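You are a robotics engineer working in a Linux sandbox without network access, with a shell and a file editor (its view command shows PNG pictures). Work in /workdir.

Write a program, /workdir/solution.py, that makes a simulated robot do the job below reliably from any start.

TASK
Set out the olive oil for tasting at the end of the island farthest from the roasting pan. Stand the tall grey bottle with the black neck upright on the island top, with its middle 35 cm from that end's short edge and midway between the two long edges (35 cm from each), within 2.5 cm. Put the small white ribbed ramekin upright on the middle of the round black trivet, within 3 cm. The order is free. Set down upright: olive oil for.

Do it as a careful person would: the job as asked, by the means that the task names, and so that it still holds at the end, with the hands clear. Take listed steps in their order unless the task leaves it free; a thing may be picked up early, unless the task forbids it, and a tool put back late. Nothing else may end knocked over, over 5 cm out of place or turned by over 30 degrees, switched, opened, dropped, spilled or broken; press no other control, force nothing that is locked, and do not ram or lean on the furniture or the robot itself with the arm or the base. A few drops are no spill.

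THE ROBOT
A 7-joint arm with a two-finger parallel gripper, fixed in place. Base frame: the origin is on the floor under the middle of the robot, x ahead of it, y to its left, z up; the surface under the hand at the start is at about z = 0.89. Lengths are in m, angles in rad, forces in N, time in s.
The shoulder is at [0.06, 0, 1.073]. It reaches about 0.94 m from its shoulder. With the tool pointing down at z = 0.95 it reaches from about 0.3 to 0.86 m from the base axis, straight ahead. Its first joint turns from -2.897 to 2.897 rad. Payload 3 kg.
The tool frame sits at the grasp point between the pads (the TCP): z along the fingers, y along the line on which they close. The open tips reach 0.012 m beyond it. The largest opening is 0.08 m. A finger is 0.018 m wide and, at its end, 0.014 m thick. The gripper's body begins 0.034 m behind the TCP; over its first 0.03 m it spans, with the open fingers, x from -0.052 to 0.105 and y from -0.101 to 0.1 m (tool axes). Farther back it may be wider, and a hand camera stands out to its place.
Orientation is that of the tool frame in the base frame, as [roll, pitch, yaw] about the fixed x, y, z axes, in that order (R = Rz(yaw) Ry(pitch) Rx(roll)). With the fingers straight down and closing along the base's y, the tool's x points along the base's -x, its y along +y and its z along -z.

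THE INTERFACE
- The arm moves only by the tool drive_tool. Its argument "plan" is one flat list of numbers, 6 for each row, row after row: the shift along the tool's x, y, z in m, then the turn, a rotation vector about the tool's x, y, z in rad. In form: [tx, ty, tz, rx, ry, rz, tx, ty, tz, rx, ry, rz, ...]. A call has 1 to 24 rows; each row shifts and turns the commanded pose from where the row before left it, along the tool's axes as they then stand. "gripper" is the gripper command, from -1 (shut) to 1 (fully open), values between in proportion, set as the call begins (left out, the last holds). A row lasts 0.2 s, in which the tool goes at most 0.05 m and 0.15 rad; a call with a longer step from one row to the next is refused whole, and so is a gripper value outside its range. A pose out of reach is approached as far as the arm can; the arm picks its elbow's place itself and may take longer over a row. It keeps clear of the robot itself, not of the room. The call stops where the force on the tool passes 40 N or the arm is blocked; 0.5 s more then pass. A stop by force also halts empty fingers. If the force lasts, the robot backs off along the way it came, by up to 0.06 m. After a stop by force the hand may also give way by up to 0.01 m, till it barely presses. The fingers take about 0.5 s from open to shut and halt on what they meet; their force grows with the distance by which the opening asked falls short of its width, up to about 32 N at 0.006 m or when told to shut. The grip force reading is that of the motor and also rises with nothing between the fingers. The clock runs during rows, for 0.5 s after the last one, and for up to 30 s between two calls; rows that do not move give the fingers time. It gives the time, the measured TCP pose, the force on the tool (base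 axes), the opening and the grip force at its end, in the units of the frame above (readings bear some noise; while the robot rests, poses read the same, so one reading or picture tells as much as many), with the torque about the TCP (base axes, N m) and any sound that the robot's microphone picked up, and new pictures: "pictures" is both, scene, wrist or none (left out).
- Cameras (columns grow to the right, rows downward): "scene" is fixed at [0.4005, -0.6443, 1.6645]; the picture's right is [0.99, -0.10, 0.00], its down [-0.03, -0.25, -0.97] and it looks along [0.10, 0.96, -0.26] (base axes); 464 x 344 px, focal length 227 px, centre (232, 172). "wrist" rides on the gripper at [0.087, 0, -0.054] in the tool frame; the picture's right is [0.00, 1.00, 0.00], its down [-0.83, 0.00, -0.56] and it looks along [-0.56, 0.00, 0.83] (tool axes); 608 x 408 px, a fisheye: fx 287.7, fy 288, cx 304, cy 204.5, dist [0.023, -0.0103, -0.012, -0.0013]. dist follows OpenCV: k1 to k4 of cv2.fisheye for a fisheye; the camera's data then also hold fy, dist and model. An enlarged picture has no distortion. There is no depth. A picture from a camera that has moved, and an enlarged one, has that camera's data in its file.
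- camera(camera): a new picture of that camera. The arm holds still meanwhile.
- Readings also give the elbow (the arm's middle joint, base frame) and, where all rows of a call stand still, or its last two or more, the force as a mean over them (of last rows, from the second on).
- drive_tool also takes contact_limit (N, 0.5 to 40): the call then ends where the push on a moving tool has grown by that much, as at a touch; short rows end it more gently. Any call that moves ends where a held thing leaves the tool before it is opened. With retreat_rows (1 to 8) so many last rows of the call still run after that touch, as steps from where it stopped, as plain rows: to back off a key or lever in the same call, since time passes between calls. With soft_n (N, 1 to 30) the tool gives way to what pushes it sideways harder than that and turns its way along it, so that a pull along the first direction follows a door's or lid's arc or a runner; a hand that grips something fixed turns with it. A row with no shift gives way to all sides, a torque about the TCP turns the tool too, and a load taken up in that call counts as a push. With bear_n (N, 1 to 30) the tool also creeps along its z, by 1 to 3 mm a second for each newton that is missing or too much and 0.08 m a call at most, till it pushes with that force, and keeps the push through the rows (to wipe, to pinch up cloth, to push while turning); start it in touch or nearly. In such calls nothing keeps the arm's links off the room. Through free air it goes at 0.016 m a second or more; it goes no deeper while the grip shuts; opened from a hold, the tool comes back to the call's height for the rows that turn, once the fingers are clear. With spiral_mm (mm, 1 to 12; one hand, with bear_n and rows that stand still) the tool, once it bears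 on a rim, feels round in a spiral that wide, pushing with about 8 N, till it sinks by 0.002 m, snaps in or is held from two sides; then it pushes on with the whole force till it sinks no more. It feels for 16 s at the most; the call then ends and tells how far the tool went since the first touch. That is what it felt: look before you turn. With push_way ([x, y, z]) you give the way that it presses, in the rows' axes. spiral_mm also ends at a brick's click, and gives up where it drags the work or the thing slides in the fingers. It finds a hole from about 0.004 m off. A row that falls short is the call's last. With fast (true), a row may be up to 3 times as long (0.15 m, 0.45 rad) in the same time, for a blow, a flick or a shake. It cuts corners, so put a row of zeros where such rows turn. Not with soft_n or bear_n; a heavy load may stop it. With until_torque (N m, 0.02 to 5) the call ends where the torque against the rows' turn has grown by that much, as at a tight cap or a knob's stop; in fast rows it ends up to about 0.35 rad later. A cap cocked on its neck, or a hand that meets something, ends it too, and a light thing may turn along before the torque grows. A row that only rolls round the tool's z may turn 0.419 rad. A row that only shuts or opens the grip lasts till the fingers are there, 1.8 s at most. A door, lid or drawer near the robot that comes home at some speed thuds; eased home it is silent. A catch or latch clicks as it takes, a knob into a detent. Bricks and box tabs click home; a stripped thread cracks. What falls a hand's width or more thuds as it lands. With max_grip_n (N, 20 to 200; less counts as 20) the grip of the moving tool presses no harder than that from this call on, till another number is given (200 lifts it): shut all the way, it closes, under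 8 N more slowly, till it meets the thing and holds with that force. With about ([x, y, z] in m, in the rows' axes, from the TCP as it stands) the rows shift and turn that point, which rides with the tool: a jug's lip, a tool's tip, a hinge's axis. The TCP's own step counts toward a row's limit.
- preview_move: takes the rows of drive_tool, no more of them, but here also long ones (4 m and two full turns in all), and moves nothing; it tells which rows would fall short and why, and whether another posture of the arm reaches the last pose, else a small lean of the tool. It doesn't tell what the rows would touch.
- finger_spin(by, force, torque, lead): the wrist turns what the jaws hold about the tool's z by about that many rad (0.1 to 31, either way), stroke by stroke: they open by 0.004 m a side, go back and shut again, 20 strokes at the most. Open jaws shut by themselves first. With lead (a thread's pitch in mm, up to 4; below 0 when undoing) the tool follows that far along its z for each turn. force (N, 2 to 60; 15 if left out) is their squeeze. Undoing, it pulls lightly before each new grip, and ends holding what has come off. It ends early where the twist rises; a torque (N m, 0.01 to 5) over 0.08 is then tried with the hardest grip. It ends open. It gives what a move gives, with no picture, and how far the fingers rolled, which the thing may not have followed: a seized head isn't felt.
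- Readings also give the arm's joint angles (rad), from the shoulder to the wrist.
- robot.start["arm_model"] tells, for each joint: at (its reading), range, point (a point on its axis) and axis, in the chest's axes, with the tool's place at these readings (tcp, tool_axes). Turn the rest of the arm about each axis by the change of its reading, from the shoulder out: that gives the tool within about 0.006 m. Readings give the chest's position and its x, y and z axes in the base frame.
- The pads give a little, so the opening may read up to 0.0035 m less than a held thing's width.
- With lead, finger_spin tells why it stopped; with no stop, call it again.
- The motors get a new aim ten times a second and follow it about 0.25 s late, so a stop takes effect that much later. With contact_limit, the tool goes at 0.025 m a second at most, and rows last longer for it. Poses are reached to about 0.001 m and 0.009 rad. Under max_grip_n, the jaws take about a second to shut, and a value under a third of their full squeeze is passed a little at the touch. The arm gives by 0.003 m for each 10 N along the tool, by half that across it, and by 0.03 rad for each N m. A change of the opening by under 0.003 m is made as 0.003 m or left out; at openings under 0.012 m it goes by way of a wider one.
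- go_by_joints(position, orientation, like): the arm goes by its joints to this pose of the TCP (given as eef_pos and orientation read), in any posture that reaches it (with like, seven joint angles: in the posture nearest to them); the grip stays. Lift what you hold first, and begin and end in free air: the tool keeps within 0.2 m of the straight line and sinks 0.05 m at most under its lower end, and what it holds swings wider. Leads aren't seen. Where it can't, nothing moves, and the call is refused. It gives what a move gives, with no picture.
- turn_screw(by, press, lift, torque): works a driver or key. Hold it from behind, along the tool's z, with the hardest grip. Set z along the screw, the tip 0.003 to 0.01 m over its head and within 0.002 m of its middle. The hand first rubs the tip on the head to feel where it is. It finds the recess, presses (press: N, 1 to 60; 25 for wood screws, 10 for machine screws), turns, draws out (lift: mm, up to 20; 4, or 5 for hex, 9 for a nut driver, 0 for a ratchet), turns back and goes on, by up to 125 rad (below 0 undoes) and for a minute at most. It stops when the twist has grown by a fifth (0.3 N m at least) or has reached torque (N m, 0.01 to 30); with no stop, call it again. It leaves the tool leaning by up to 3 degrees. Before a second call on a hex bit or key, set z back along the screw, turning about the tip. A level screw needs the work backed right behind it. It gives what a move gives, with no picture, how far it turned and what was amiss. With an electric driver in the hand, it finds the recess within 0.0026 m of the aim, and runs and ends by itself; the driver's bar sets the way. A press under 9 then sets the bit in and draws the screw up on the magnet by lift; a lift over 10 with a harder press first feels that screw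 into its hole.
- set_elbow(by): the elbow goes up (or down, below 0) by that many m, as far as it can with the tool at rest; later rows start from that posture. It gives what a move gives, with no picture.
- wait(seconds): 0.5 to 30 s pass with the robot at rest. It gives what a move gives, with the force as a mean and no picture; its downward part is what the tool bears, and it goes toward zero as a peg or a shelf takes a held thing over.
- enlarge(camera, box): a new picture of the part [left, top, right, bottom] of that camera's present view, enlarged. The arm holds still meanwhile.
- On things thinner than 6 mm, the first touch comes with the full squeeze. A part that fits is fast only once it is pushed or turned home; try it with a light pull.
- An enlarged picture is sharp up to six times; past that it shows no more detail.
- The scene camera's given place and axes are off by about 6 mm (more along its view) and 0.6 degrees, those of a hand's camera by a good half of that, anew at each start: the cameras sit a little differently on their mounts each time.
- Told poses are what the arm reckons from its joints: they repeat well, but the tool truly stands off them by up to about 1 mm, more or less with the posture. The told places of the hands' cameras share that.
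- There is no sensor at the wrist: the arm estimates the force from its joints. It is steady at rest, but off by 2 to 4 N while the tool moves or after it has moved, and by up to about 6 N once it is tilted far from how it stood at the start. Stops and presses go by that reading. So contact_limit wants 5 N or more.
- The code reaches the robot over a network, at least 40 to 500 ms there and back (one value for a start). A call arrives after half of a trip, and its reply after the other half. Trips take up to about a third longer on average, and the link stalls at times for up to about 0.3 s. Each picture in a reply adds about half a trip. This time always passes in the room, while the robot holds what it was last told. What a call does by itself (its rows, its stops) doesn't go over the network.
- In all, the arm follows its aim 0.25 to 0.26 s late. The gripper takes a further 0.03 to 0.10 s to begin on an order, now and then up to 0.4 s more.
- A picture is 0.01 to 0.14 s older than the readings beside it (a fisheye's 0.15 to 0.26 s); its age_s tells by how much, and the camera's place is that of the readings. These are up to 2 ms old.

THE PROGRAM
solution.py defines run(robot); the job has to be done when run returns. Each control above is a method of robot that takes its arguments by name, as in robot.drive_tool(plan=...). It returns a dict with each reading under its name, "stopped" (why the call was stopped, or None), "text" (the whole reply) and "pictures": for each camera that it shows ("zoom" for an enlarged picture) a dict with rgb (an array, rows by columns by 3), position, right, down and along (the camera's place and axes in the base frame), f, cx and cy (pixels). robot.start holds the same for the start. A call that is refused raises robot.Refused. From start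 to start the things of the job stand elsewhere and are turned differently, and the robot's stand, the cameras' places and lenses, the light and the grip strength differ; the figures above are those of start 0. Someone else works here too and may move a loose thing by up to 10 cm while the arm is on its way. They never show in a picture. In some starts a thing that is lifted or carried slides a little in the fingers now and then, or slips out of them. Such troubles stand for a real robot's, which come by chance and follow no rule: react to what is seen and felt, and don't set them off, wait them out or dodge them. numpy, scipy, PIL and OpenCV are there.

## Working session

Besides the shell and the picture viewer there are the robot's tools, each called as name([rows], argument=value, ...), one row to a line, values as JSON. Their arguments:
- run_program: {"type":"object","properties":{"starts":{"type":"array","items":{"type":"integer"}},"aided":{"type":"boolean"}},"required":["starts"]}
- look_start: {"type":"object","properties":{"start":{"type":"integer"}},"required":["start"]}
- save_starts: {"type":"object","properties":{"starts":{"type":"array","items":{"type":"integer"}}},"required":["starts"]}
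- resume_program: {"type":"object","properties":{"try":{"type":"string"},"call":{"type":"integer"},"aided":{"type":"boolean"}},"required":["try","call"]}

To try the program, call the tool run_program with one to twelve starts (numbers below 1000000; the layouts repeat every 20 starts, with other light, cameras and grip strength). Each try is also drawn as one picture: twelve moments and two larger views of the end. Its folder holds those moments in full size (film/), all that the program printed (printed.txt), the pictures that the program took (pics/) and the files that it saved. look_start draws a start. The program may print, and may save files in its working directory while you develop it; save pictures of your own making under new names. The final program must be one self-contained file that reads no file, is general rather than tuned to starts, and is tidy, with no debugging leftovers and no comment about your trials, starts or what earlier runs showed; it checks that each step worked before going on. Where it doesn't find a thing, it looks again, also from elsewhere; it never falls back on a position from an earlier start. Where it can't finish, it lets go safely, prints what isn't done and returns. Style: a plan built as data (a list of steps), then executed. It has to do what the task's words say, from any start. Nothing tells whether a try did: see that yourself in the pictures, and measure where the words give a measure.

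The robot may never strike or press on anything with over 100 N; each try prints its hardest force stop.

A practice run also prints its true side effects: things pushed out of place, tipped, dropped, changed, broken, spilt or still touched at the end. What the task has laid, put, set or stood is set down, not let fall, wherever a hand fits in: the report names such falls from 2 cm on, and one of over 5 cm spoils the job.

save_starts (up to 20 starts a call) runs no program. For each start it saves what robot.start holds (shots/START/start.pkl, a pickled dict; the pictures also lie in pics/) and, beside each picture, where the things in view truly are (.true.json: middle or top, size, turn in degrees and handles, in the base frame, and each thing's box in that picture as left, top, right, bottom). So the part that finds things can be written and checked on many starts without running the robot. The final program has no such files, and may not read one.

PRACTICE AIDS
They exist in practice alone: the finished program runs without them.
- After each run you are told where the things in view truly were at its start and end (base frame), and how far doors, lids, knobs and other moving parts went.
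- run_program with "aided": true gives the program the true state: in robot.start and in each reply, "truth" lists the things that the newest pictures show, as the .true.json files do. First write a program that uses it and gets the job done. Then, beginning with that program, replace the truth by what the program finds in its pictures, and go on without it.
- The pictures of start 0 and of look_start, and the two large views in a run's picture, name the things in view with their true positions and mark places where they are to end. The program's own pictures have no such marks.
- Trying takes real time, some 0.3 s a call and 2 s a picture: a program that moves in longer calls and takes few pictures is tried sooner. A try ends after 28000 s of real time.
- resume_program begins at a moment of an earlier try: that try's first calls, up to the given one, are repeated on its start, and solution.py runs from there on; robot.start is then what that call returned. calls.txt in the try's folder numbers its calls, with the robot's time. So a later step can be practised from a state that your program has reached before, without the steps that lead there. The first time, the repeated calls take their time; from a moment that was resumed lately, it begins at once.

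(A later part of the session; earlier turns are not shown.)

run_program(starts=[17,16,0,19], aided=true)

```text
start 17: the program ran to its end; ended at 156 s after 137 calls; force stops 0; side effects: none; picture: runs/008_start17/film.png
truly, at the start (base frame, m): olive oil bottle middle [0.198, 0.499, 1.03], turned -75.0 degrees; island near end top [0.42, 0.76, 0.89], turned -90.0 degrees; ramekin middle [0.439, 0.436, 0.913], turned -109.0 degrees; trivet top [0.628, 0.488, 0.908], turned -170.0 degrees; dial middle [0.1, 0.66, 0.938], turned to 0.0 degrees (shut 0.0, open 355.0); kitchen timer middle [0.1, 0.66, 0.907], turned -10.0 degrees
truly, at the end (base frame, m): olive oil bottle middle [0.35, 0.658, 1.03], turned -88.0 degrees; island near end top [0.42, 0.76, 0.89], turned -90.0 degrees; ramekin middle [0.628, 0.488, 0.931], turned -79.0 degrees; trivet top [0.628, 0.488, 0.908], turned -170.0 degrees
truly, parts that move: dial turns from 0 (shut) to 355 (open) degrees: 0 at the start, 0 to 0 on the way, 0 at the end; kitchen scale tare button slides from 0 (shut) to 2 (open) mm: -0 at the start, -0 to -0 on the way, -0 at the end; towel drawer slides from 0 (shut) to 400 (open) mm: 0 at the start, 0 to 0 on the way, 0 at the end; cutlery drawer slides from 0 (shut) to 400 (open) mm: 0 at the start, 0 to 0 on the way, 0 at the end
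lift bottle: it has shifted in the fingers
carry ramekin: TEST left on the edge
Done: the bottle at its place on the island.
Done: the ramekin on the middle of the trivet.

start 16: the program ran to its end; ended at 194 s after 157 calls; force stops 0; side effects: none; picture: runs/008_start16/film.png
truly, at the start (base frame, m): olive oil bottle middle [0.004, 0.5, 1.03], turned -73.0 degrees; ramekin middle [0.259, 0.42, 0.913], turned -5.0 degrees; trivet top [0.776, 0.444, 0.908], turned -142.0 degrees
truly, at the end (base frame, m): olive oil bottle middle [0.302, 0.662, 1.03], turned -71.0 degrees; ramekin middle [0.77, 0.441, 0.931], turned -18.0 degrees; trivet top [0.776, 0.444, 0.908], turned -142.0 degrees
truly, parts that move: dial turns from 0 (shut) to 355 (open) degrees: 0 at the start, 0 to 0 on the way, 0 at the end; kitchen scale tare button slides from 0 (shut) to 2 (open) mm: -0 at the start, -0 to -0 on the way, -0 at the end
carry bottle: it has shifted in the fingers
carry ramekin: TEST left on the edge
Done: the bottle at its place on the island.
Done: the ramekin on the middle of the trivet.

start 0: the program ran to its end; ended at 140 s after 119 calls; force stops 0; side effects: none; picture: runs/008_start0/film.png
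truly, at the start (base frame, m): olive oil bottle middle [0.195, 0.435, 1.03], turned 151.0 degrees; island near end top [0.32, 0.76, 0.89], turned -90.0 degrees; ramekin middle [0.307, 0.383, 0.913], turned -173.0 degrees; trivet top [0.697, 0.421, 0.908], turned 123.0 degrees
truly, at the end (base frame, m): olive oil bottle middle [0.25, 0.661, 1.03], turned 152.0 degrees; island near end top [0.32, 0.76, 0.89], turned -90.0 degrees; ramekin middle [0.693, 0.419, 0.931], turned -111.0 degrees; trivet top [0.697, 0.421, 0.908], turned 123.0 degrees
truly, parts that move: dial turns from 0 (shut) to 355 (open) degrees: 0 at the start, 0 to 0 on the way, 0 at the end; kitchen scale tare button slides from 0 (shut) to 2 (open) mm: -0 at the start, -0 to -0 on the way, -0 at the end; towel drawer slides from 0 (shut) to 400 (open) mm: 0 at the start, 0 to 0 on the way, 0 at the end; cutlery drawer slides from 0 (shut) to 400 (open) mm: 0 at the start, 0 to 0 on the way, 0 at the end
carry ramekin: TEST left on the edge
Done: the bottle at its place on the island.
Done: the ramekin on the middle of the trivet.

start 19: the program ran to its end; ended at 145 s after 142 calls; force stops 0; side effects: none; picture: runs/008_start19/film.png
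truly, at the start (base frame, m): olive oil bottle middle [0.353, 0.537, 1.03], turned 171.0 degrees; island near end top [0.42, 0.76, 0.89], turned -90.0 degrees; ramekin middle [0.377, 0.395, 0.913], turned -97.0 degrees; trivet top [0.762, 0.397, 0.908], turned -108.0 degrees; dial middle [0.1, 0.66, 0.938], turned to 0.0 degrees (shut 0.0, open 355.0); kitchen timer middle [0.1, 0.66, 0.907], turned -10.0 degrees
truly, at the end (base frame, m): olive oil bottle middle [0.347, 0.662, 1.03], turned 176.0 degrees; island near end top [0.42, 0.76, 0.89], turned -90.0 degrees; ramekin middle [0.763, 0.397, 0.931], turned -103.0 degrees; trivet top [0.762, 0.397, 0.908], turned -108.0 degrees
truly, parts that move: dial turns from 0 (shut) to 355 (open) degrees: 0 at the start, 0 to 0 on the way, 0 at the end; kitchen scale tare button slides from 0 (shut) to 2 (open) mm: -0 at the start, -0 to -0 on the way, -0 at the end; towel drawer slides from 0 (shut) to 400 (open) mm: 0 at the start, 0 to 0 on the way, 0 at the end; cutlery drawer slides from 0 (shut) to 400 (open) mm: 0 at the start, 0 to 0 on the way, 0 at the end
carry ramekin: TEST left on the edge
carry ramekin: it has shifted in the fingers
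Done: the bottle at its place on the island.
Done: the ramekin on the middle of the trivet.
```

```bash
cd /workdir && for s in 17 16 0 19; do echo "--- $s"; sed -e 's/(array(//; s/]), /] /; s/stopped in row \([0-9]*\): \(.\{40\}\).*/stop r\1 \2/' runs/008_start$s/log.txt | cut -c1-170 | grep -B2 -A22 'TEST left' | grep -v "^== \(confirm\|review\|find\)"; done
```

```text
--- 17
== release_r t 102.6 [0.551 0.432 0.939 3.937 0.307]
   #35 search ramekin 1 [ 0.525  0.461  0.012 -0.286 -0.075] q 0.47 true [0.52, 0.46] 19, -0.007)
!!! carry ramekin: TEST left on the edge
== approach_r t 105.5 [0.551 0.431 0.999 3.937 0.299]
   #36 search ramekin 1 [ 0.525  0.462  0.013 -0.295 -0.076] q 0.64 true [0.52, 0.46] 19, -0.007)
   #37 search ramekin 1 [ 0.524  0.462  0.013 -0.295 -0.074] q 0.56 true [0.52, 0.46] 19, -0.007)
   hold 0.3 0.041 [1.4  2.15] route 5
== grasp_r t 112.3 [0.548 0.482 0.999 2.178 0.304]
   #38 search ramekin 1 [ 0.524  0.461  0.013 -0.293 -0.073] q 0.57 true [0.52, 0.46] 19, -0.007)
== lift_r t 117.3 [0.547 0.483 0.943 2.187 0.297]
   #40 held [ 0.518  0.462  0.043 -0.09   0.005] slide -0.004 q 0.46 w 0.0065 F [0.6, -0.1, -3.7] true [0.516, 0.46 ] 7, 0.034)
== carry_r t 119.2 [0.547 0.483 0.963 2.187 0.295]
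   #41 held [ 0.55   0.467  0.03  -0.037  0.053] slide 0.002 q 0.43 w 0.0065 F [0.2, -0.9, -3.0] true [0.55 , 0.466] 7, 0.023)
   #42 held [ 0.576  0.474  0.03  -0.046  0.039] slide 0.002 q 0.44 w 0.0065 F [0.5, -0.5, -1.4] true [0.576, 0.472] 7, 0.023)
   #43 held [ 0.6    0.48   0.03  -0.042  0.03 ] slide 0.002 q 0.47 w 0.0065 F [-2.0, -2.1, -2.5] true [0.601, 0.479] 7, 0.023)
   #44 held [ 0.626  0.487  0.029 -0.038  0.009] slide 0.002 q 0.49 w 0.0065 F [0.7, -1.2, -2.2] true [0.627, 0.486] 7, 0.023)
== set_down_r t 128.0 [0.636 0.524 0.953 2.863 0.298]
   #45 held [ 0.627  0.489  0.032 -0.075 -0.035] slide -0.002 q 0.53 w 0.0065 F [0.7, -1.2, -2.2] true [0.627, 0.486] 7, 0.023)
   move short [0.637 0.524 0.946 2.862 0.297] to [0.636 0.524 0.917 2.863 0.298] stop r5 the force on the tool changed by as much
   #46 held [ 0.626  0.486  0.021 -0.042  0.052] slide 0.005 q 0.51 w 0.0065 F [2.4, -1.0, -0.9] true [0.627, 0.486] 6, 0.017)
== release_r t 130.6 [0.637 0.524 0.946 2.862 0.297]
   #47 search ramekin 1 [0.626 0.487 0.018 0.    0.   ] q 0.60 true [0.628, 0.488] 0, 0.018)
--- 16
== release_r t 131.4 [0.676 0.404 0.941 3.718 0.454]
   #40 search ramekin 1 [ 0.664  0.437  0.011 -0.263 -0.009] q 0.60 true [0.657, 0.438] 16, -0.004)
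!!! carry ramekin: TEST left on the edge
== approach_r t 134.5 [0.676 0.404 1.001 3.718 0.452]
   #41 search ramekin 1 [ 0.664  0.438  0.011 -0.269 -0.012] q 0.64 true [0.657, 0.438] 16, -0.004)
   #42 search ramekin 1 [ 0.664  0.438  0.011 -0.271 -0.011] q 0.59 true [0.657, 0.438] 16, -0.004)
   hold 0.45 -0.041 [3.15 3.15] route 5
== grasp_r t 139.3 [0.679 0.405 0.992 3.773 0.452]
   #43 search ramekin 1 [ 0.664  0.438  0.011 -0.271 -0.011] q 0.60 true [0.657, 0.438] 16, -0.004)
== lift_r t 144.6 [0.678 0.404 0.937 3.783 0.449]
   #45 held [ 0.662  0.438  0.036  0.001 -0.001] slide 0.001 q 0.36 w 0.0055 F [-0.1, -1.0, -3.0] true [0.657, 0.439] 13, 0.021)
== carry_r t 147.0 [0.679 0.404 0.958 3.782 0.443]
   #46 held [ 0.691  0.439  0.031 -0.004 -0.01 ] slide 0.002 q 0.37 w 0.0055 F [0.0, -1.3, -2.9] true [0.686, 0.439] 14, 0.016)
   #47 held [ 0.719  0.439  0.031 -0.    -0.   ] slide 0.001 q 0.37 w 0.0055 F [0.4, -2.3, -2.2] true [0.714, 0.439] 14, 0.015)
   #48 held [ 0.747  0.441  0.031  0.    -0.001] slide 0.001 q 0.37 w 0.0055 F [-0.2, -1.3, -1.3] true [0.742, 0.442] 14, 0.016)
   #49 held [ 0.775  0.442  0.03  -0.046 -0.038] slide 0.002 q 0.39 w 0.0055 F [0.2, -1.0, -1.8] true [0.77 , 0.442] 14, 0.015)
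== set_down_r t 157.2 [0.789 0.406 0.952 3.702 0.452]
   #50 held [0.774 0.441 0.028 0.001 0.002] slide 0.003 q 0.37 w 0.0055 F [0.2, -1.0, -1.8] true [0.77 , 0.442] 14, 0.015)
   move short [0.788 0.407 0.95  3.703 0.448] to [0.789 0.406 0.917 3.702 0.452] stop r4 the force on the tool changed by as much
   #51 held [ 0.774  0.442  0.027 -0.    -0.   ] slide 0.002 q 0.38 w 0.0055 F [0.8, -0.9, -1.3] true [0.77 , 0.443] 14, 0.013)
   move short [0.789 0.406 0.95  3.702 0.451] to [0.788 0.407 0.917 3.703 0.448] stop r3 the force on the tool changed by as much
   #52 held [ 0.775  0.441  0.026 -0.001 -0.001] slide 0.002 q 0.38 w 0.0055 F [0.6, -1.0, -0.3] true [0.77 , 0.442] 14, 0.013)
   move short [0.789 0.406 0.95  3.701 0.451] to [0.789 0.406 0.917 3.702 0.451] stop r3 the force on the tool changed by as much
   #53 held [0.775 0.441 0.027 0.001 0.   ] slide 0.002 q 0.39 w 0.0055 F [1.0, -0.8, -1.0] true [0.771, 0.442] 14, 0.013)
   move short [0.789 0.406 0.95  3.701 0.451] to [0.789 0.406 0.917 3.701 0.451] stop r3 the force on the tool changed by as much
--- 0
== release_r t 85.6 [0.611 0.377 0.942 3.778 0.298]
   #27 search ramekin 1 [ 0.593  0.408  0.014 -0.322 -0.039] q 0.50 true [0.584, 0.409] 18, -0.003)
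!!! carry ramekin: TEST left on the edge
== approach_r t 89.2 [0.611 0.376 1.002 3.776 0.298]
   #28 search ramekin 1 [ 0.591  0.409  0.013 -0.31  -0.036] q 0.67 true [0.584, 0.409] 18, -0.003)
   #29 search ramekin 1 [ 0.591  0.409  0.013 -0.3   -0.031] q 0.55 true [0.584, 0.409] 18, -0.003)
   hold 0.3 0.041 [1.15 2.4 ] route 5
== grasp_r t 96.1 [0.62  0.417 1.001 1.807 0.299]
   #30 search ramekin 1 [ 0.591  0.409  0.013 -0.297 -0.03 ] q 0.54 true [0.584, 0.409] 18, -0.003)
== lift_r t 100.9 [0.62  0.416 0.944 1.798 0.307]
   #32 held [ 0.584  0.407  0.041 -0.071 -0.002] slide -0.001 q 0.54 w 0.005 F [1.8, 1.0, -3.1] true [0.581, 0.407] 5, 0.035)
== carry_r t 102.7 [0.62  0.416 0.964 1.798 0.304]
   #33 held [ 0.621  0.412  0.03  -0.082 -0.026] slide -0.001 q 0.59 w 0.005 F [1.0, 1.9, -1.4] true [0.617, 0.412] 5, 0.025)
   #34 held [ 0.645  0.416  0.03  -0.077 -0.05 ] slide -0.001 q 0.62 w 0.005 F [-0.1, 1.5, -2.7] true [0.642, 0.414] 5, 0.023)
   #35 held [ 0.67   0.418  0.029 -0.037 -0.015] slide 0.001 q 0.62 w 0.005 F [-0.7, 0.7, -1.3] true [0.668, 0.417] 5, 0.024)
   #36 held [ 0.695  0.422  0.03  -0.037 -0.071] slide -0.001 q 0.63 w 0.005 F [0.1, 0.7, -1.1] true [0.693, 0.419] 5, 0.024)
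== set_down_r t 112.9 [0.699 0.459 0.953 2.988 0.304]
   #37 held [ 0.695  0.422  0.03  -0.036 -0.07 ] slide -0.001 q 0.64 w 0.005 F [0.1, 0.7, -1.1] true [0.693, 0.419] 5, 0.024)
   move short [0.698 0.459 0.944 2.988 0.3  ] to [0.699 0.459 0.917 2.988 0.304] stop r6 the force on the tool changed by as much
   #38 held [ 0.694  0.421  0.021 -0.031 -0.016] slide 0.001 q 0.65 w 0.005 F [1.1, 1.7, -3.1] true [0.693, 0.419] 4, 0.017)
== release_r t 115.4 [0.698 0.459 0.944 2.988 0.3  ]
   #39 search ramekin 1 [0.694 0.42  0.018 0.    0.   ] q 0.47 true [0.693, 0.419] 0, 0.018)
--- 19
== release_r t 77.5 [0.681 0.362 0.943 3.696 0.3  ]
   #25 search ramekin 1 [ 0.662  0.393  0.013 -0.32  -0.001] q 0.52 true [0.655, 0.395] 22, -0.005)
!!! carry ramekin: TEST left on the edge
== approach_r t 80.0 [0.68  0.361 1.003 3.696 0.298]
   #26 search ramekin 1 [ 0.663  0.394  0.013 -0.319 -0.006] q 0.56 true [0.655, 0.395] 22, -0.005)
   #27 search ramekin 1 [ 0.662  0.394  0.014 -0.323 -0.005] q 0.50 true [0.655, 0.395] 22, -0.005)
   hold 0.3 -0.041 [3.15 3.15] route 5
== grasp_r t 83.6 [0.675 0.358 0.996 3.729 0.3  ]
   #28 search ramekin 1 [ 0.662  0.394  0.013 -0.315 -0.005] q 0.47 true [0.655, 0.395] 22, -0.005)
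== lift_r t 88.3 [0.674 0.359 0.939 3.729 0.298]
   #30 held [ 0.657  0.39   0.041 -0.1    0.038] slide -0.006 q 0.38 w 0.0061 F [1.7, 0.8, -3.2] true [0.653, 0.394] 18, 0.019)
== carry_r t 90.1 [0.673 0.359 0.958 3.729 0.298]
   #31 held [ 0.69   0.392  0.036 -0.095  0.018] slide -0.006 q 0.35 w 0.0061 F [0.6, -0.2, -2.2] true [0.686, 0.396] 19, 0.013)
!!! carry ramekin: it has shifted in the fingers
== set_down_r t 92.4 [0.706 0.36  0.953 3.713 0.3  ]
   #32 held [ 0.725  0.395  0.034 -0.119 -0.01 ] slide -0.005 q 0.35 w 0.0061 F [1.8, 0.1, -2.7] true [0.721, 0.397] 19, 0.013)
   move short [0.741 0.362 0.951 3.714 0.3  ] to [0.741 0.362 0.917 3.713 0.3  ] stop r3 the force on the tool changed by as much
   #33 held [ 0.725  0.394  0.033 -0.109  0.007] slide -0.006 q 0.36 w 0.0061 F [2.8, 1.5, -0.8] true [0.72 , 0.397] 18, 0.011)
   move short [0.741 0.362 0.95  3.713 0.296] to [0.741 0.362 0.917 3.714 0.3  ] stop r3 the force on the tool changed by as much
   #34 held [ 0.725  0.394  0.033 -0.105  0.002] slide -0.006 q 0.35 w 0.0061 F [2.9, 1.4, 0.1] true [0.72 , 0.397] 18, 0.011)
   move short [0.74  0.362 0.951 3.714 0.295] to [0.741 0.362 0.917 3.713 0.296] stop r3 the force on the tool changed by as much
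   #35 held [ 0.725  0.394  0.033 -0.114  0.015] slide -0.006 q 0.37 w 0.0061 F [2.0, 0.0, -2.1] true [0.72 , 0.397] 18, 0.011)
   move short [0.741 0.362 0.951 3.712 0.295] to [0.74  0.362 0.917 3.714 0.295] stop r3 the force on the tool changed by as much
== release_r t 101.0 [0.741 0.362 0.951 3.712 0.295]
   #36 search ramekin 1 [0.72  0.394 0.018 0.    0.   ] q 0.59 true [0.72 , 0.397] 0, 0.018)
```

```bash
cd /workdir && ls dev && wc -l dev/part1.py dev/part2.py && cat dev/part1.py
```

```text
base.py
brief.sh
cam.py
data.py
e1.py
e2.py
e3.py
hack1.py
log.py
mont.py
motion.py
part1.py
part2.py
vision1.py
vision2.py
  544 dev/part1.py
  387 dev/part2.py
  931 total
"""Sets out the olive oil for tasting.

The hand camera finds the island's end, the bottle, the ramekin and the trivet by matching their
outlines. Each thing is carried just above the surface and watched on the way, so that a slide or
a slip ends with it standing on the top, from where it is taken up anew.

A hand pose is (x, y, z, yaw, lean): yaw turns the downward hand about the vertical, and lean tips
it about the line on which the fingers close. A thing's state is (x, y, height, slope x, slope y):
the middle of its foot, its height over the island top, and how its axis slopes.
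"""
from collections import Counter
from dataclasses import dataclass
from itertools import product

import cv2
import numpy as np
from scipy.optimize import least_squares
from scipy.spatial.transform import Rotation

# The island and the job.
TOP = 0.89
ISLAND_WIDTH, TRIM = 0.70, 0.034
INNER = ISLAND_WIDTH / 2 - TRIM
FROM_END = 0.35
TRIVET_HEIGHT = 0.018

# The robot.
UP = np.array([0.0, 0.0, 1.0])
SHOULDER = np.array([0.06, 0.0, 1.073])
UPPER_ARM, FOREARM = 0.3266, 0.3928
WRIST_BACK, WRIST_SIDE = 0.207, 0.088
HAND_BOXES = np.array([[[-0.052, -0.102, -0.13], [0.04, 0.102, -0.034]],
                       [[0.0, -0.035, -0.11], [0.11, 0.035, -0.034]],
                       [[-0.012, -0.06, -0.034], [0.012, 0.06, 0.012]]])
FINGER_BOXES = (((-0.011, 0.011), (-0.002, 0.018), (-0.012, 0.013)),
                ((-0.012, 0.012), (0.004, 0.028), (-0.022, -0.002)),
                ((-0.013, 0.013), (0.0, 0.032), (-0.045, -0.018)))
MOUNT_SPREAD = np.array([0.003] * 3 + [0.005] * 3)
WRIST_TURNS = np.arange(-1.6, 3.3, 0.25)

# The way of working.
HIGH = TOP + 0.36
HOVER, NEAR = 0.11, 0.055
PATIENCE = 15
# Overviews: toward this island point (along, toward the robot), this far out, z, wrist turn and lean.
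LOOKOUTS = ((0.7, 0.2, 0.52, 1.34, 0.0, 0.1), (0.7, 0.2, 0.55, 1.36, np.pi, 0.5), (0.25, 0.15, 0.52, 1.36, np.pi, 0.45),
            (0.35, 0.0, 0.47, 1.38, 0.0, 0.1), (0.5, 0.2, 0.52, 1.32, 1.6, 0.3), (0.5, 0.0, 0.58, 1.30, np.pi, 0.5))


@dataclass(frozen=True)
class Thing:
    """A round thing: its outline, and how it is handled."""
    name: str
    radius: float
    rings: tuple              # (height, radius, arc in degrees from the side that faces the camera)
    sides: tuple              # (from height, to height, radius)
    detail: float             # size of the finest edges worth looking at
    sure: float               # match at which it counts as seen
    grip_height: float = 0.0  # where the TCP goes, over the foot
    grip_out: float = 0.0     # ... and out from the axis
    opening: float = 0.0      # of the fingers on the way in and out
    widths: tuple = ()        # least and greatest opening while it is held
    leans: tuple = ()         # of the hand, best first
    lift: float = 0.0         # over the top while carried
    hop: float = 0.0          # carried between two looks
    sway: float = 0.0         # greatest slope while carried
    creep: float = 0.0        # how far it can roll across the pads
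    tolerance: float = 0.0    # from its goal


BOTTLE = Thing("bottle", 0.029,
               rings=((0.002, 0.029, (-80, 80)), (0.209, 0.029, (-130, 130)), (0.231, 0.0147, (-80, 80)),
                      (0.26, 0.0138, (-80, 80)), (0.28, 0.0132, (0, 360))),
               sides=((0.0, 0.209, 0.029), (0.231, 0.26, 0.0143), (0.26, 0.28, 0.013)),
               detail=0.0004, sure=0.34, grip_height=0.255, opening=0.08, widths=(0.02, 0.035),
               leans=(0.35, 0.5, 0.15), lift=0.015, hop=0.03, sway=0.05, creep=0.004, tolerance=0.012)
RAMEKIN = Thing("ramekin", 0.045,
                rings=((0.0455, 0.0458, (60, 300)), (0.045, 0.0398, (-80, 80)), (0.001, 0.0428, (-50, 50))),
                sides=(), detail=0.0007, sure=0.45, grip_height=0.031, grip_out=0.041, opening=0.036,
                widths=(0.003, 0.014), leans=(0.3, 0.15, 0.45, 0.0, 0.6), lift=0.018, hop=0.04, sway=0.2,
                creep=0.001, tolerance=0.015)
TRIVET = Thing("trivet", 0.09, rings=((0.013, 0.0895, (0, 360)), (0.016, 0.082, (0, 360))),
               sides=(), detail=0.0012, sure=0.40)
FOOT = 0.042

# What a carried thing keeps away from, and by how much; beside the bottle the hand needs room too.
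BERTHS = {BOTTLE: ((RAMEKIN, RAMEKIN.radius), (TRIVET, TRIVET.radius)), RAMEKIN: ((BOTTLE, BOTTLE.radius + 0.05),)}
SHIFTS = np.eye(5)[:2]
BLUR = 4.0


class Setback(Exception):
    """A step didn't work."""


# ---------------------------------------------------------------- geometry

def length(v):
    return np.linalg.norm(v, axis=-1)


def unit(v):
    return v / (length(v)[..., None] + 1e-12)


def dot(a, b):
    return np.sum(a * b, axis=-1)


def heading(angle):
    return np.stack([np.cos(angle), np.sin(angle)], axis=-1)


def across(angle):
    return heading(angle + np.pi / 2)


def bearing(point):
    return np.arctan2(point[..., 1] - SHOULDER[1], point[..., 0] - SHOULDER[0])


def grid(xs, ys):
    return np.stack(np.meshgrid(xs, ys), axis=-1)


def at_height(xy, height=0.0):
    return np.concatenate([xy, np.full(np.shape(xy)[:-1] + (1,), TOP + height)], axis=-1)


def tool_axes(pose):
    yaw, lean = pose[..., 3], pose[..., 4]
    x = np.stack([-np.cos(yaw) * np.cos(lean), -np.sin(yaw) * np.cos(lean), np.sin(lean)], axis=-1)
    y = np.stack([-np.sin(yaw), np.cos(yaw), 0 * yaw], axis=-1)
    return np.stack([x, y, np.cross(x, y)], axis=-1)


def raised(pose, by):
    return pose + np.array([0, 0, by, 0, 0])


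def sample_path(waypoints, step, turn):
    poses = [waypoints[0]]
    for a, b in zip(waypoints, waypoints[1:]):
        count = max(length(b[:3] - a[:3]) / step, length(b[3:] - a[3:]) / turn, 1)
        poses.extend(np.linspace(a, b, int(np.ceil(count)) + 1)[1:])
    return np.array(poses)


def arm_joints(poses):
    """Where the hand's hub, the wrist and the (raised) elbow are at these poses."""
    along = tool_axes(poses)[..., 2]
    hub = poses[..., :3] - WRIST_BACK * along
    elbow = SHOULDER
    for _ in range(2):
        back = elbow - hub
        wrist = hub + WRIST_SIDE * unit(back - dot(back, along)[..., None] * along)
        span, ahead = length(wrist - SHOULDER)[..., None], unit(wrist - SHOULDER)
        out = np.clip((UPPER_ARM ** 2 - FOREARM ** 2 + span ** 2) / (2 * span), -UPPER_ARM, UPPER_ARM)
        elbow = SHOULDER + out * ahead + np.sqrt(UPPER_ARM ** 2 - out ** 2) * unit(UP - ahead[..., 2:] * ahead)
    return hub, wrist, elbow


def spare_reach(poses):
    return UPPER_ARM + FOREARM - length(arm_joints(poses)[1] - SHOULDER)


def within_reach(pose):
    """The pose, drawn in toward the shoulder as far as the arm's length demands."""
    pose = pose.copy()
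    for _ in range(60):
        if spare_reach(pose) < 0.015:
            pose[:2] -= 0.005 * heading(bearing(pose))
    return pose


def high_road(start, end):
    """The ends of a level way from over start to over end that clears the bottle's top."""
    level = max(HIGH, min(start[2], end[2]))
    return [within_reach(raised(pose, level - pose[2])) for pose in (start, end)]


def bottle_gap(poses, foot):
    """The room between the standing bottle and the hand and forearm at these poses."""
    heights = np.linspace(0.02, 0.27, 11)
    points = at_height(foot[:2]) + heights[:, None] * UP
    axes = tool_axes(poses)
    local = (points - poses[..., None, :3]) @ axes
    gaps = [length(local - np.clip(local, low, high)) for low, high in HAND_BOXES]
    hub, wrist, elbow = arm_joints(poses)
    along = axes[..., 2]
    for a, b, radius in ((hub + 0.08 * along, hub - 0.04 * along, 0.06), (hub, wrist, 0.075), (wrist, elbow, 0.085)):
        a, link = a[..., None, :], (b - a)[..., None, :]
        share = np.clip(dot(points - a, link) / dot(link, link), 0, 1)
        gaps.append(length(points - a - share[..., None] * link) - radius)
    return (np.min(gaps, axis=0) - np.where(heights < 0.22, BOTTLE.radius, 0.015)).min(axis=-1)


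# ---------------------------------------------------------------- the arm

class Arm:
    def __init__(self, robot):
        self.robot = robot
        self.state = robot.start

    @property
    def axes(self):
        return Rotation.from_euler("xyz", self.state["orientation"]).as_matrix()

    @property
    def pose(self):
        """The hand's pose, with the yaw counted within the range of the last joint."""
        position, axes = np.array(self.state["eef_pos"]), self.axes
        middle = bearing(position) + np.pi / 4
        yaw = middle + (np.arctan2(-axes[0, 1], axes[1, 1]) - middle + np.pi) % (2 * np.pi) - np.pi
        return np.array([*position, yaw, np.arctan2(axes[2, 0], -axes[2, 2])])

    @property
    def opening(self):
        return self.state["gripper_width"]

    def rows(self, poses):
        position, axes, rows = self.pose[:3], self.axes, []
        for pose, next_axes in zip(poses, tool_axes(poses)):
            rows += [*(axes.T @ (pose[:3] - position)), *Rotation.from_matrix(axes.T @ next_axes).as_rotvec()]
            position, axes = pose[:3], next_axes
        return [float(value) for value in rows]

    def can_follow(self, waypoints):
        poses = sample_path([self.pose, *waypoints], step=1.0, turn=1.2)[1:]
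        try:
            return "would fall short" not in self.robot.preview_move(plan=self.rows(poses))
        except self.robot.Refused:
            return False

    def move(self, waypoints, step=0.035, turn=0.12, **options):
        """Goes through the waypoints in straight lines, and tells whether it got there."""
        poses = sample_path([self.pose, *waypoints], step, turn)[1:]
        for first in range(0, len(poses), 24):
            part = poses[first:first + 24]
            self.state = self.robot.drive_tool(plan=self.rows(part), **options)
            miss = self.pose - part[-1]
            if self.state["stopped"] or length(miss[:3]) > 0.008 or length(miss[3:]) > 0.06:
                return False
        return True

    def fly(self, pose):
        """Goes to a pose through the free air over everything, by the joints if no straight line will do."""
        if self.can_follow([pose]):
            return self.move([pose])
        orientation = Rotation.from_matrix(tool_axes(pose)).as_euler("xyz")
        self.state = self.robot.go_by_joints(position=pose[:3].tolist(), orientation=orientation.tolist(),
                                             like=self.state["joint angles"])
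        return not self.state["stopped"]

    def feel_down(self, depth):
        """Lowers the hand slowly until it feels a touch, by depth at the most."""
        self.move([raised(self.pose, -depth)], step=0.003, contact_limit=5)

    def set_fingers(self, opening):
        self.state = self.robot.drive_tool(plan=[0.0] * 6, gripper=opening / 0.04 - 1)


# ---------------------------------------------------------------- pictures

class View:
    """A picture of the fisheye hand camera. mount is the shared correction of the camera's told place."""

    def __init__(self, picture, mount, arm):
        self.picture, self.mount = picture, mount
        self.told_axes = np.stack([picture["right"], picture["down"], picture["along"]], axis=1)
        self.focal = np.array([picture["f"], picture["fy"]])
        self.middle = np.array([picture["cx"], picture["cy"]]) - 0.5
        self.rgb = cv2.GaussianBlur(picture["rgb"].astype(np.float32), (0, 0), 0.8)
        self.clear = np.zeros(self.rgb.shape[:2], np.float32)
        self.crests, self.fields = {}, {}
        self.mask_hand(arm)

    def distort(self, angle):
        k, square = self.picture["dist"], angle * angle
        return angle * (1 + square * (k[0] + square * (k[1] + square * (k[2] + square * k[3]))))

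    def placed(self, mount=None):
        mount = self.mount if mount is None else mount
        return (self.picture["position"] + self.told_axes @ mount[:3],
                self.told_axes @ Rotation.from_rotvec(mount[3:]).as_matrix())

    def project(self, points):
        position, axes = self.placed()
        local = (points - position) @ axes
        sideways = np.hypot(local[..., 0], local[..., 1]) + 1e-9
        scale = self.distort(np.minimum(np.arctan2(sideways, local[..., 2]), 1.4)) / sideways
        return (self.middle + self.focal * local[..., :2] * scale[..., None]).astype(np.float32)

    def on_top(self, pixels, mount):
        """Where the rays through these pixels meet the island top."""
        position, axes = self.placed(mount)
        flat, angles = (pixels - self.middle) / self.focal, np.linspace(0, 1.3, 200)
        angle = np.interp(length(flat), self.distort(angles), angles)[..., None]
        rays = np.concatenate([unit(flat) * np.sin(angle), np.cos(angle)], axis=-1) @ axes.T
        return (position + rays * (TOP - position[2]) / rays[..., 2:])[..., :2]

    def sample(self, image, points):
        pixels = self.project(points)
        return cv2.remap(image, pixels[..., 0], pixels[..., 1], cv2.INTER_LINEAR)

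    def hide(self, points):
        """Leaves out what these points enclose in the picture."""
        cv2.fillConvexPoly(self.clear, cv2.convexHull(self.project(points).astype(np.int32)), 0)
        self.fields.clear()

    def hide_thing(self, thing, state):
        foot, axis = state[:3] + TOP * UP, unit(np.append(state[3:], 1.0))
        circle = np.cross(axis, np.pad(heading(np.linspace(0, 2 * np.pi, 24)), ((0, 0), (0, 1))))
        self.hide(np.vstack([foot + height * axis + (radius + 0.004) * circle for height, radius, _ in thing.rings]))

    def mask_hand(self, arm):
        height, width = self.clear.shape
        tcp, tool = arm.pose[:3], arm.axes
        cv2.circle(self.clear, (width // 2, height // 2), width // 2 - 10, 1, -1)
        self.clear[:3] = self.clear[-3:] = 0
        for side in (-1, 1):
            for xs, ys, zs in FINGER_BOXES:
                self.hide(tcp + np.array([[x, side * (y + arm.opening / 2), z] for x in xs for y in ys for z in zs]) @ tool.T)
        body = tcp + np.array([[0.018, y, -0.032] for y in np.linspace(-0.13, 0.13, 21)]) @ tool.T
        cv2.fillPoly(self.clear, [np.vstack([self.project(body), [[width, height], [0, height]]]).astype(np.int32)], 0)

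    def edge_crests(self, scale):
        """Thinned edges as (cos, sin) of twice their direction, nearly free of their contrast."""
        if scale not in self.crests:
            tone = np.log(cv2.GaussianBlur(self.picture["rgb"].astype(np.float32), (0, 0), 0.8 * scale) + 15)
            gx, gy = cv2.Sobel(tone, cv2.CV_32F, 1, 0), cv2.Sobel(tone, cv2.CV_32F, 0, 1)
            energy, cos2, sin2 = dot(gx, gx) + dot(gy, gy), dot(gx, gx) - dot(gy, gy), 2 * dot(gx, gy)
            pixels = grid(np.arange(energy.shape[1]), np.arange(energy.shape[0]))
            normal = heading(np.arctan2(sin2, cos2) / 2)
            beside = [cv2.remap(energy, (pixels + s * normal).astype(np.float32), None, cv2.INTER_LINEAR) for s in (-1, 1)]
            weight = (energy >= np.maximum(*beside)) / (energy + 6 * np.median(energy[self.clear > 0]) + 1e-9)
            self.crests[scale] = np.dstack([cos2 * weight, sin2 * weight]).astype(np.float32)
        return self.crests[scale]

    def edge_field(self, scale, blur):
        if (scale, blur) not in self.fields:
            edges = cv2.GaussianBlur(self.edge_crests(scale) * self.clear[..., None], (0, 0), scale * blur)
            self.fields[scale, blur] = np.dstack([2.2 * scale * blur * edges, self.clear])
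        return self.fields[scale, blur]


# ---------------------------------------------------------------- finding the island

@dataclass
class Island:
    """The middle of the short edge in reach, and the way that the island runs from there."""
    end: np.ndarray
    angle: float

    def to_base(self, local):
        return self.end + np.asarray(local) @ np.stack([heading(self.angle), across(self.angle)])

    def to_local(self, xy):
        return (xy - self.end) @ np.stack([heading(self.angle), across(self.angle)], axis=1)


def lookouts(island):
    side = np.sign(island.to_local(SHOULDER[:2])[1])
    return [(np.clip(bearing(island.to_base([along, side * over])), -1.25, 1.25), *stance)
            for along, over, *stance in LOOKOUTS]


def trim_step(view, points, inward):
    """How clearly the wooden trim gives way to the dark top at these points, going inward."""
    sides = [at_height(points + shift * inward) for shift in (-0.007, 0.007)]
    outer, inner = (view.sample(view.rgb, side) for side in sides)
    seen = np.minimum(*(view.sample(view.clear, side) for side in sides)) > 0.99
    warmer = (outer[..., 0] - outer[..., 2]) - (inner[..., 0] - inner[..., 2])
    return warmer / (outer[..., 0] + 20) * (outer[..., 0] > 1.4 * inner[..., 0]) * seen


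def rough_island(views):
    """Lets the trim's edge points vote for two long edges and the short one; None if one is missing."""
    cell = 0.008
    plane = SHOULDER[:2] + grid(*[np.arange(-1.2, 1.2, cell)] * 2)
    points, normals = [], []
    for view in views:
        flat = view.sample(view.rgb, at_height(plane))
        warmth = cv2.GaussianBlur(flat[..., 0] - flat[..., 2], (0, 0), 1)
        inward = -unit(np.dstack([cv2.Sobel(warmth, cv2.CV_32F, 1, 0), cv2.Sobel(warmth, cv2.CV_32F, 0, 1)]))
        hits = trim_step(view, plane, inward) > 0.25
        points.append(plane[hits])
        normals.append(inward[hits])
    points, normals = np.vstack(points), np.vstack(normals)
    bins = np.arange(-1.6, 1.6, cell)

    def votes(values):
        return np.convolve(np.histogram(values, bins)[0], [1, 1, 1], "same")

    best, island = 0, None
    for angle in np.radians(np.arange(360)):
        u, v, facing = points @ heading(angle), points @ across(angle), normals @ across(angle)
        both_long = votes(v[facing > 0.97] + INNER) * votes(v[facing < -0.97] - INNER)
        middle = bins[np.argmax(both_long)] + cell / 2
        on_long = (np.abs(np.abs(v - middle) - INNER) < 2 * cell) & (np.abs(facing) > 0.97)
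        if both_long.max() < 1000 or not on_long.any():
            continue
        at_end = (u < np.percentile(u[on_long], 2) + 0.03) & (np.abs(v - middle) < INNER)
        short = votes(u[at_end & (normals @ heading(angle) > 0.97)] - TRIM)
        if short.max() > 25 and both_long.max() * short.max() > best:
            best = both_long.max() * short.max()
            island = Island((bins[np.argmax(short)] + cell / 2) * heading(angle) + middle * across(angle), angle)
    return island


def trim_marks(view, island):
    """Pixels on the trim's inner edge, each with its place and normal on the island and its uncertainty."""
    lengthwise, crosswise = np.arange(0.06, 1.2, 0.015), np.arange(-0.29, 0.3, 0.012)
    local = np.vstack([grid(lengthwise, [-INNER])[0], grid(lengthwise, [INNER])[0], grid([TRIM], crosswise)[:, 0]])
    inward = np.repeat([[0, 1], [0, -1], [1, 0]], [len(lengthwise)] * 2 + [len(crosswise)], axis=0)
    lines = island.to_base(local[:, None] + np.arange(-0.025, 0.025, 0.0005)[:, None] * inward[:, None])
    normal = island.to_base(inward) - island.end
    red = cv2.GaussianBlur(view.sample(view.rgb, at_height(lines))[..., 0], (0, 0), 3, sigmaY=0.01)
    fall = -np.gradient(red, axis=1) * (trim_step(view, lines, normal[:, None]) > 0.2)
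    peak = fall.max(axis=1)
    weights = np.clip(fall - 0.6 * peak[:, None], 0, None) + 1e-9
    found = (weights[..., None] * lines).sum(axis=1) / weights.sum(axis=1)[:, None]
    pixels = view.project(at_height(found))
    along, over = (view.project(at_height(found + 0.002 * way)) - pixels for way in (normal[:, ::-1] * [1, -1], normal))
    pixel_size = 0.002 / (np.abs(dot(over, unit(along)[:, ::-1] * [1, -1])) + 1e-6)
    keep = peak > 0
    return pixels[keep], local[keep], inward[keep], np.hypot(0.0007, 0.7 * pixel_size[keep])


def fit_island(views, island, mount):
    """Fits the island's edges and the camera's mounting error together, and returns both."""
    marks = [(view, *trim_marks(view, island)) for view in views]

    def misfit(x):
        trial = Island(x[:2], x[2])
        return np.concatenate([x[3:] / MOUNT_SPREAD] + [
            dot(trial.to_local(view.on_top(pixels, x[3:])) - local, inward) / spread
            for view, pixels, local, inward, spread in marks])

    x = least_squares(misfit, [*island.end, island.angle, *mount], loss="soft_l1", x_scale=0.01).x
    return Island(x[:2], x[2]), x[3:]


class Clutter:
    """The other things on this end of the island: whatever is bright from most sides.

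    The roasting pan, with its vegetables, would show as a large patch of strong colour.
    """
    CELL = 0.005

    def __init__(self, views, island):
        self.island = island
        local = grid(np.arange(0, 1.2, self.CELL), np.arange(-0.35, 0.35, self.CELL))
        points = at_height(island.to_base(local), 0.035)
        inside = (local[..., 0] > TRIM + 0.025) & (np.abs(local[..., 1]) < INNER - 0.025)
        seen, bright, gaudy = np.zeros((3,) + inside.shape)
        for view in views:
            colour, clear = view.sample(view.rgb, points), inside & (view.sample(view.clear, points) > 0.99)
            if clear.any():
                value = colour.max(axis=-1)
                light = clear & (value > 1.6 * np.median(value[clear]))
                seen, bright = seen + clear, bright + light
                gaudy += light & (colour.min(axis=-1) < 0.5 * value)
        taken = cv2.morphologyEx(((bright >= 2) & (bright > 0.6 * seen)).astype(np.uint8), cv2.MORPH_OPEN, np.ones((2, 2)))
        self.distances = cv2.distanceTransform(1 - taken, cv2.DIST_L2, 5) * self.CELL
        this_end = (local[..., 0] < 0.8) & (np.abs(local[..., 1]) < 0.25)
        self.holds_pan = np.sum((gaudy > 0.5 * seen) & this_end) * self.CELL ** 2 > 0.025

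    def distance(self, xy):
        cells = np.rint((self.island.to_local(xy) + [0, 0.35]) / self.CELL).astype(int)
        cells = np.clip(cells, 0, np.array(self.distances.shape[::-1]) - 1)
        return self.distances[cells[..., 1], cells[..., 0]]


# ---------------------------------------------------------------- finding the things

def outline(thing, states, eye):
    """The lines that the thing shows to a camera at eye, for each of the states."""
    foot = (states[:, :3] + TOP * UP)[:, None]
    axis = unit(np.column_stack([states[:, 3:], np.ones(len(states))]))[:, None]
    to_eye = eye - foot - dot(eye - foot, axis)[..., None] * axis
    front = unit(to_eye)
    side = np.cross(axis, front)

    def point(height, radius, angle):
        return foot + height * axis + radius * (np.cos(angle) * front + np.sin(angle) * side)

    lines = []
    for height, radius, (start, end) in thing.rings:
        angles = np.radians(np.linspace(start, end, 2 + (end - start) // (12 if radius > 0.035 else 25)))
        lines.append(point(height, radius, angles[:, None]))
    for low, high, radius in thing.sides:
        heights = np.linspace(low, high, 3 + int((high - low) / 0.025))[:, None]
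        graze = np.arccos(np.minimum(radius / length(to_eye)[..., None], 1))
        lines += [point(heights, radius, graze), point(heights, radius, -graze)]
    return lines


def match(view, thing, states, scale, blur):
    """For each state, the shares of its outline that lie on edges and that are in view."""
    field = view.edge_field(scale, blur)
    agree, seen, total = 0, 0, 0
    for line in outline(thing, states, view.placed()[0]):
        pixels = view.project(line)
        step = np.diff(pixels, axis=1)
        middle = pixels[:, 1:] - step / 2
        found = cv2.remap(field, middle[..., 0], middle[..., 1], cv2.INTER_LINEAR)
        weight = np.sqrt(length(step))
        tx, ty = np.moveaxis(unit(step), -1, 0)
        agree = agree + dot(weight, (ty * ty - tx * tx) * found[..., 0] - 2 * tx * ty * found[..., 1])
        seen, total = seen + dot(weight, found[..., 2]), total + weight.sum(axis=-1)
    return np.array([agree, seen]) / (total + 1e-9)


def score(views, thing, states, blur):
    agree, seen = 0, 0
    centre = states[:, :3].mean(axis=0) + (TOP + thing.grip_height) * UP
    for view in views:
        scale = int(np.clip(round(thing.detail * view.focal[0] / length(centre - view.placed()[0])), 1, 4))
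        shares = np.hstack([match(view, thing, states[k:k + 4000], scale, blur) for k in range(0, len(states), 4000)])
        agree, seen = agree + shares[0], seen + shares[1]
    return agree / (seen + 0.25)


def refine(views, thing, state, moves, tilt_cost=0.0):
    """The best match within the given rows of moves from state, and its score."""
    offsets = np.random.default_rng(0).uniform(-1, 1, (10 * 4 ** len(moves), len(moves))) @ moves
    offsets[0] = 0
    for size, share in ((1.0, 1.0), (0.55, 0.7), (0.3, 0.5), (0.15, 0.4), (0.07, 0.4)):
        states = state + size * offsets
        scores = score(views, thing, states, share * BLUR)
        best = np.argmax(scores - tilt_cost * length(states[:, 3:]))
        state = states[best]
    return state, scores[best]


def search(views, thing, states):
    """The best match among and near these states, and its score."""
    scores, found = score(views, thing, states, BLUR), []
    for _ in range(6):
        best = states[np.argmax(scores)]
        found.append(refine(views, thing, best, 0.004 * SHIFTS))
        scores[length(states[:, :2] - best[:2]) < 0.012] = -1
    return max(found, key=lambda pair: pair[1])
```

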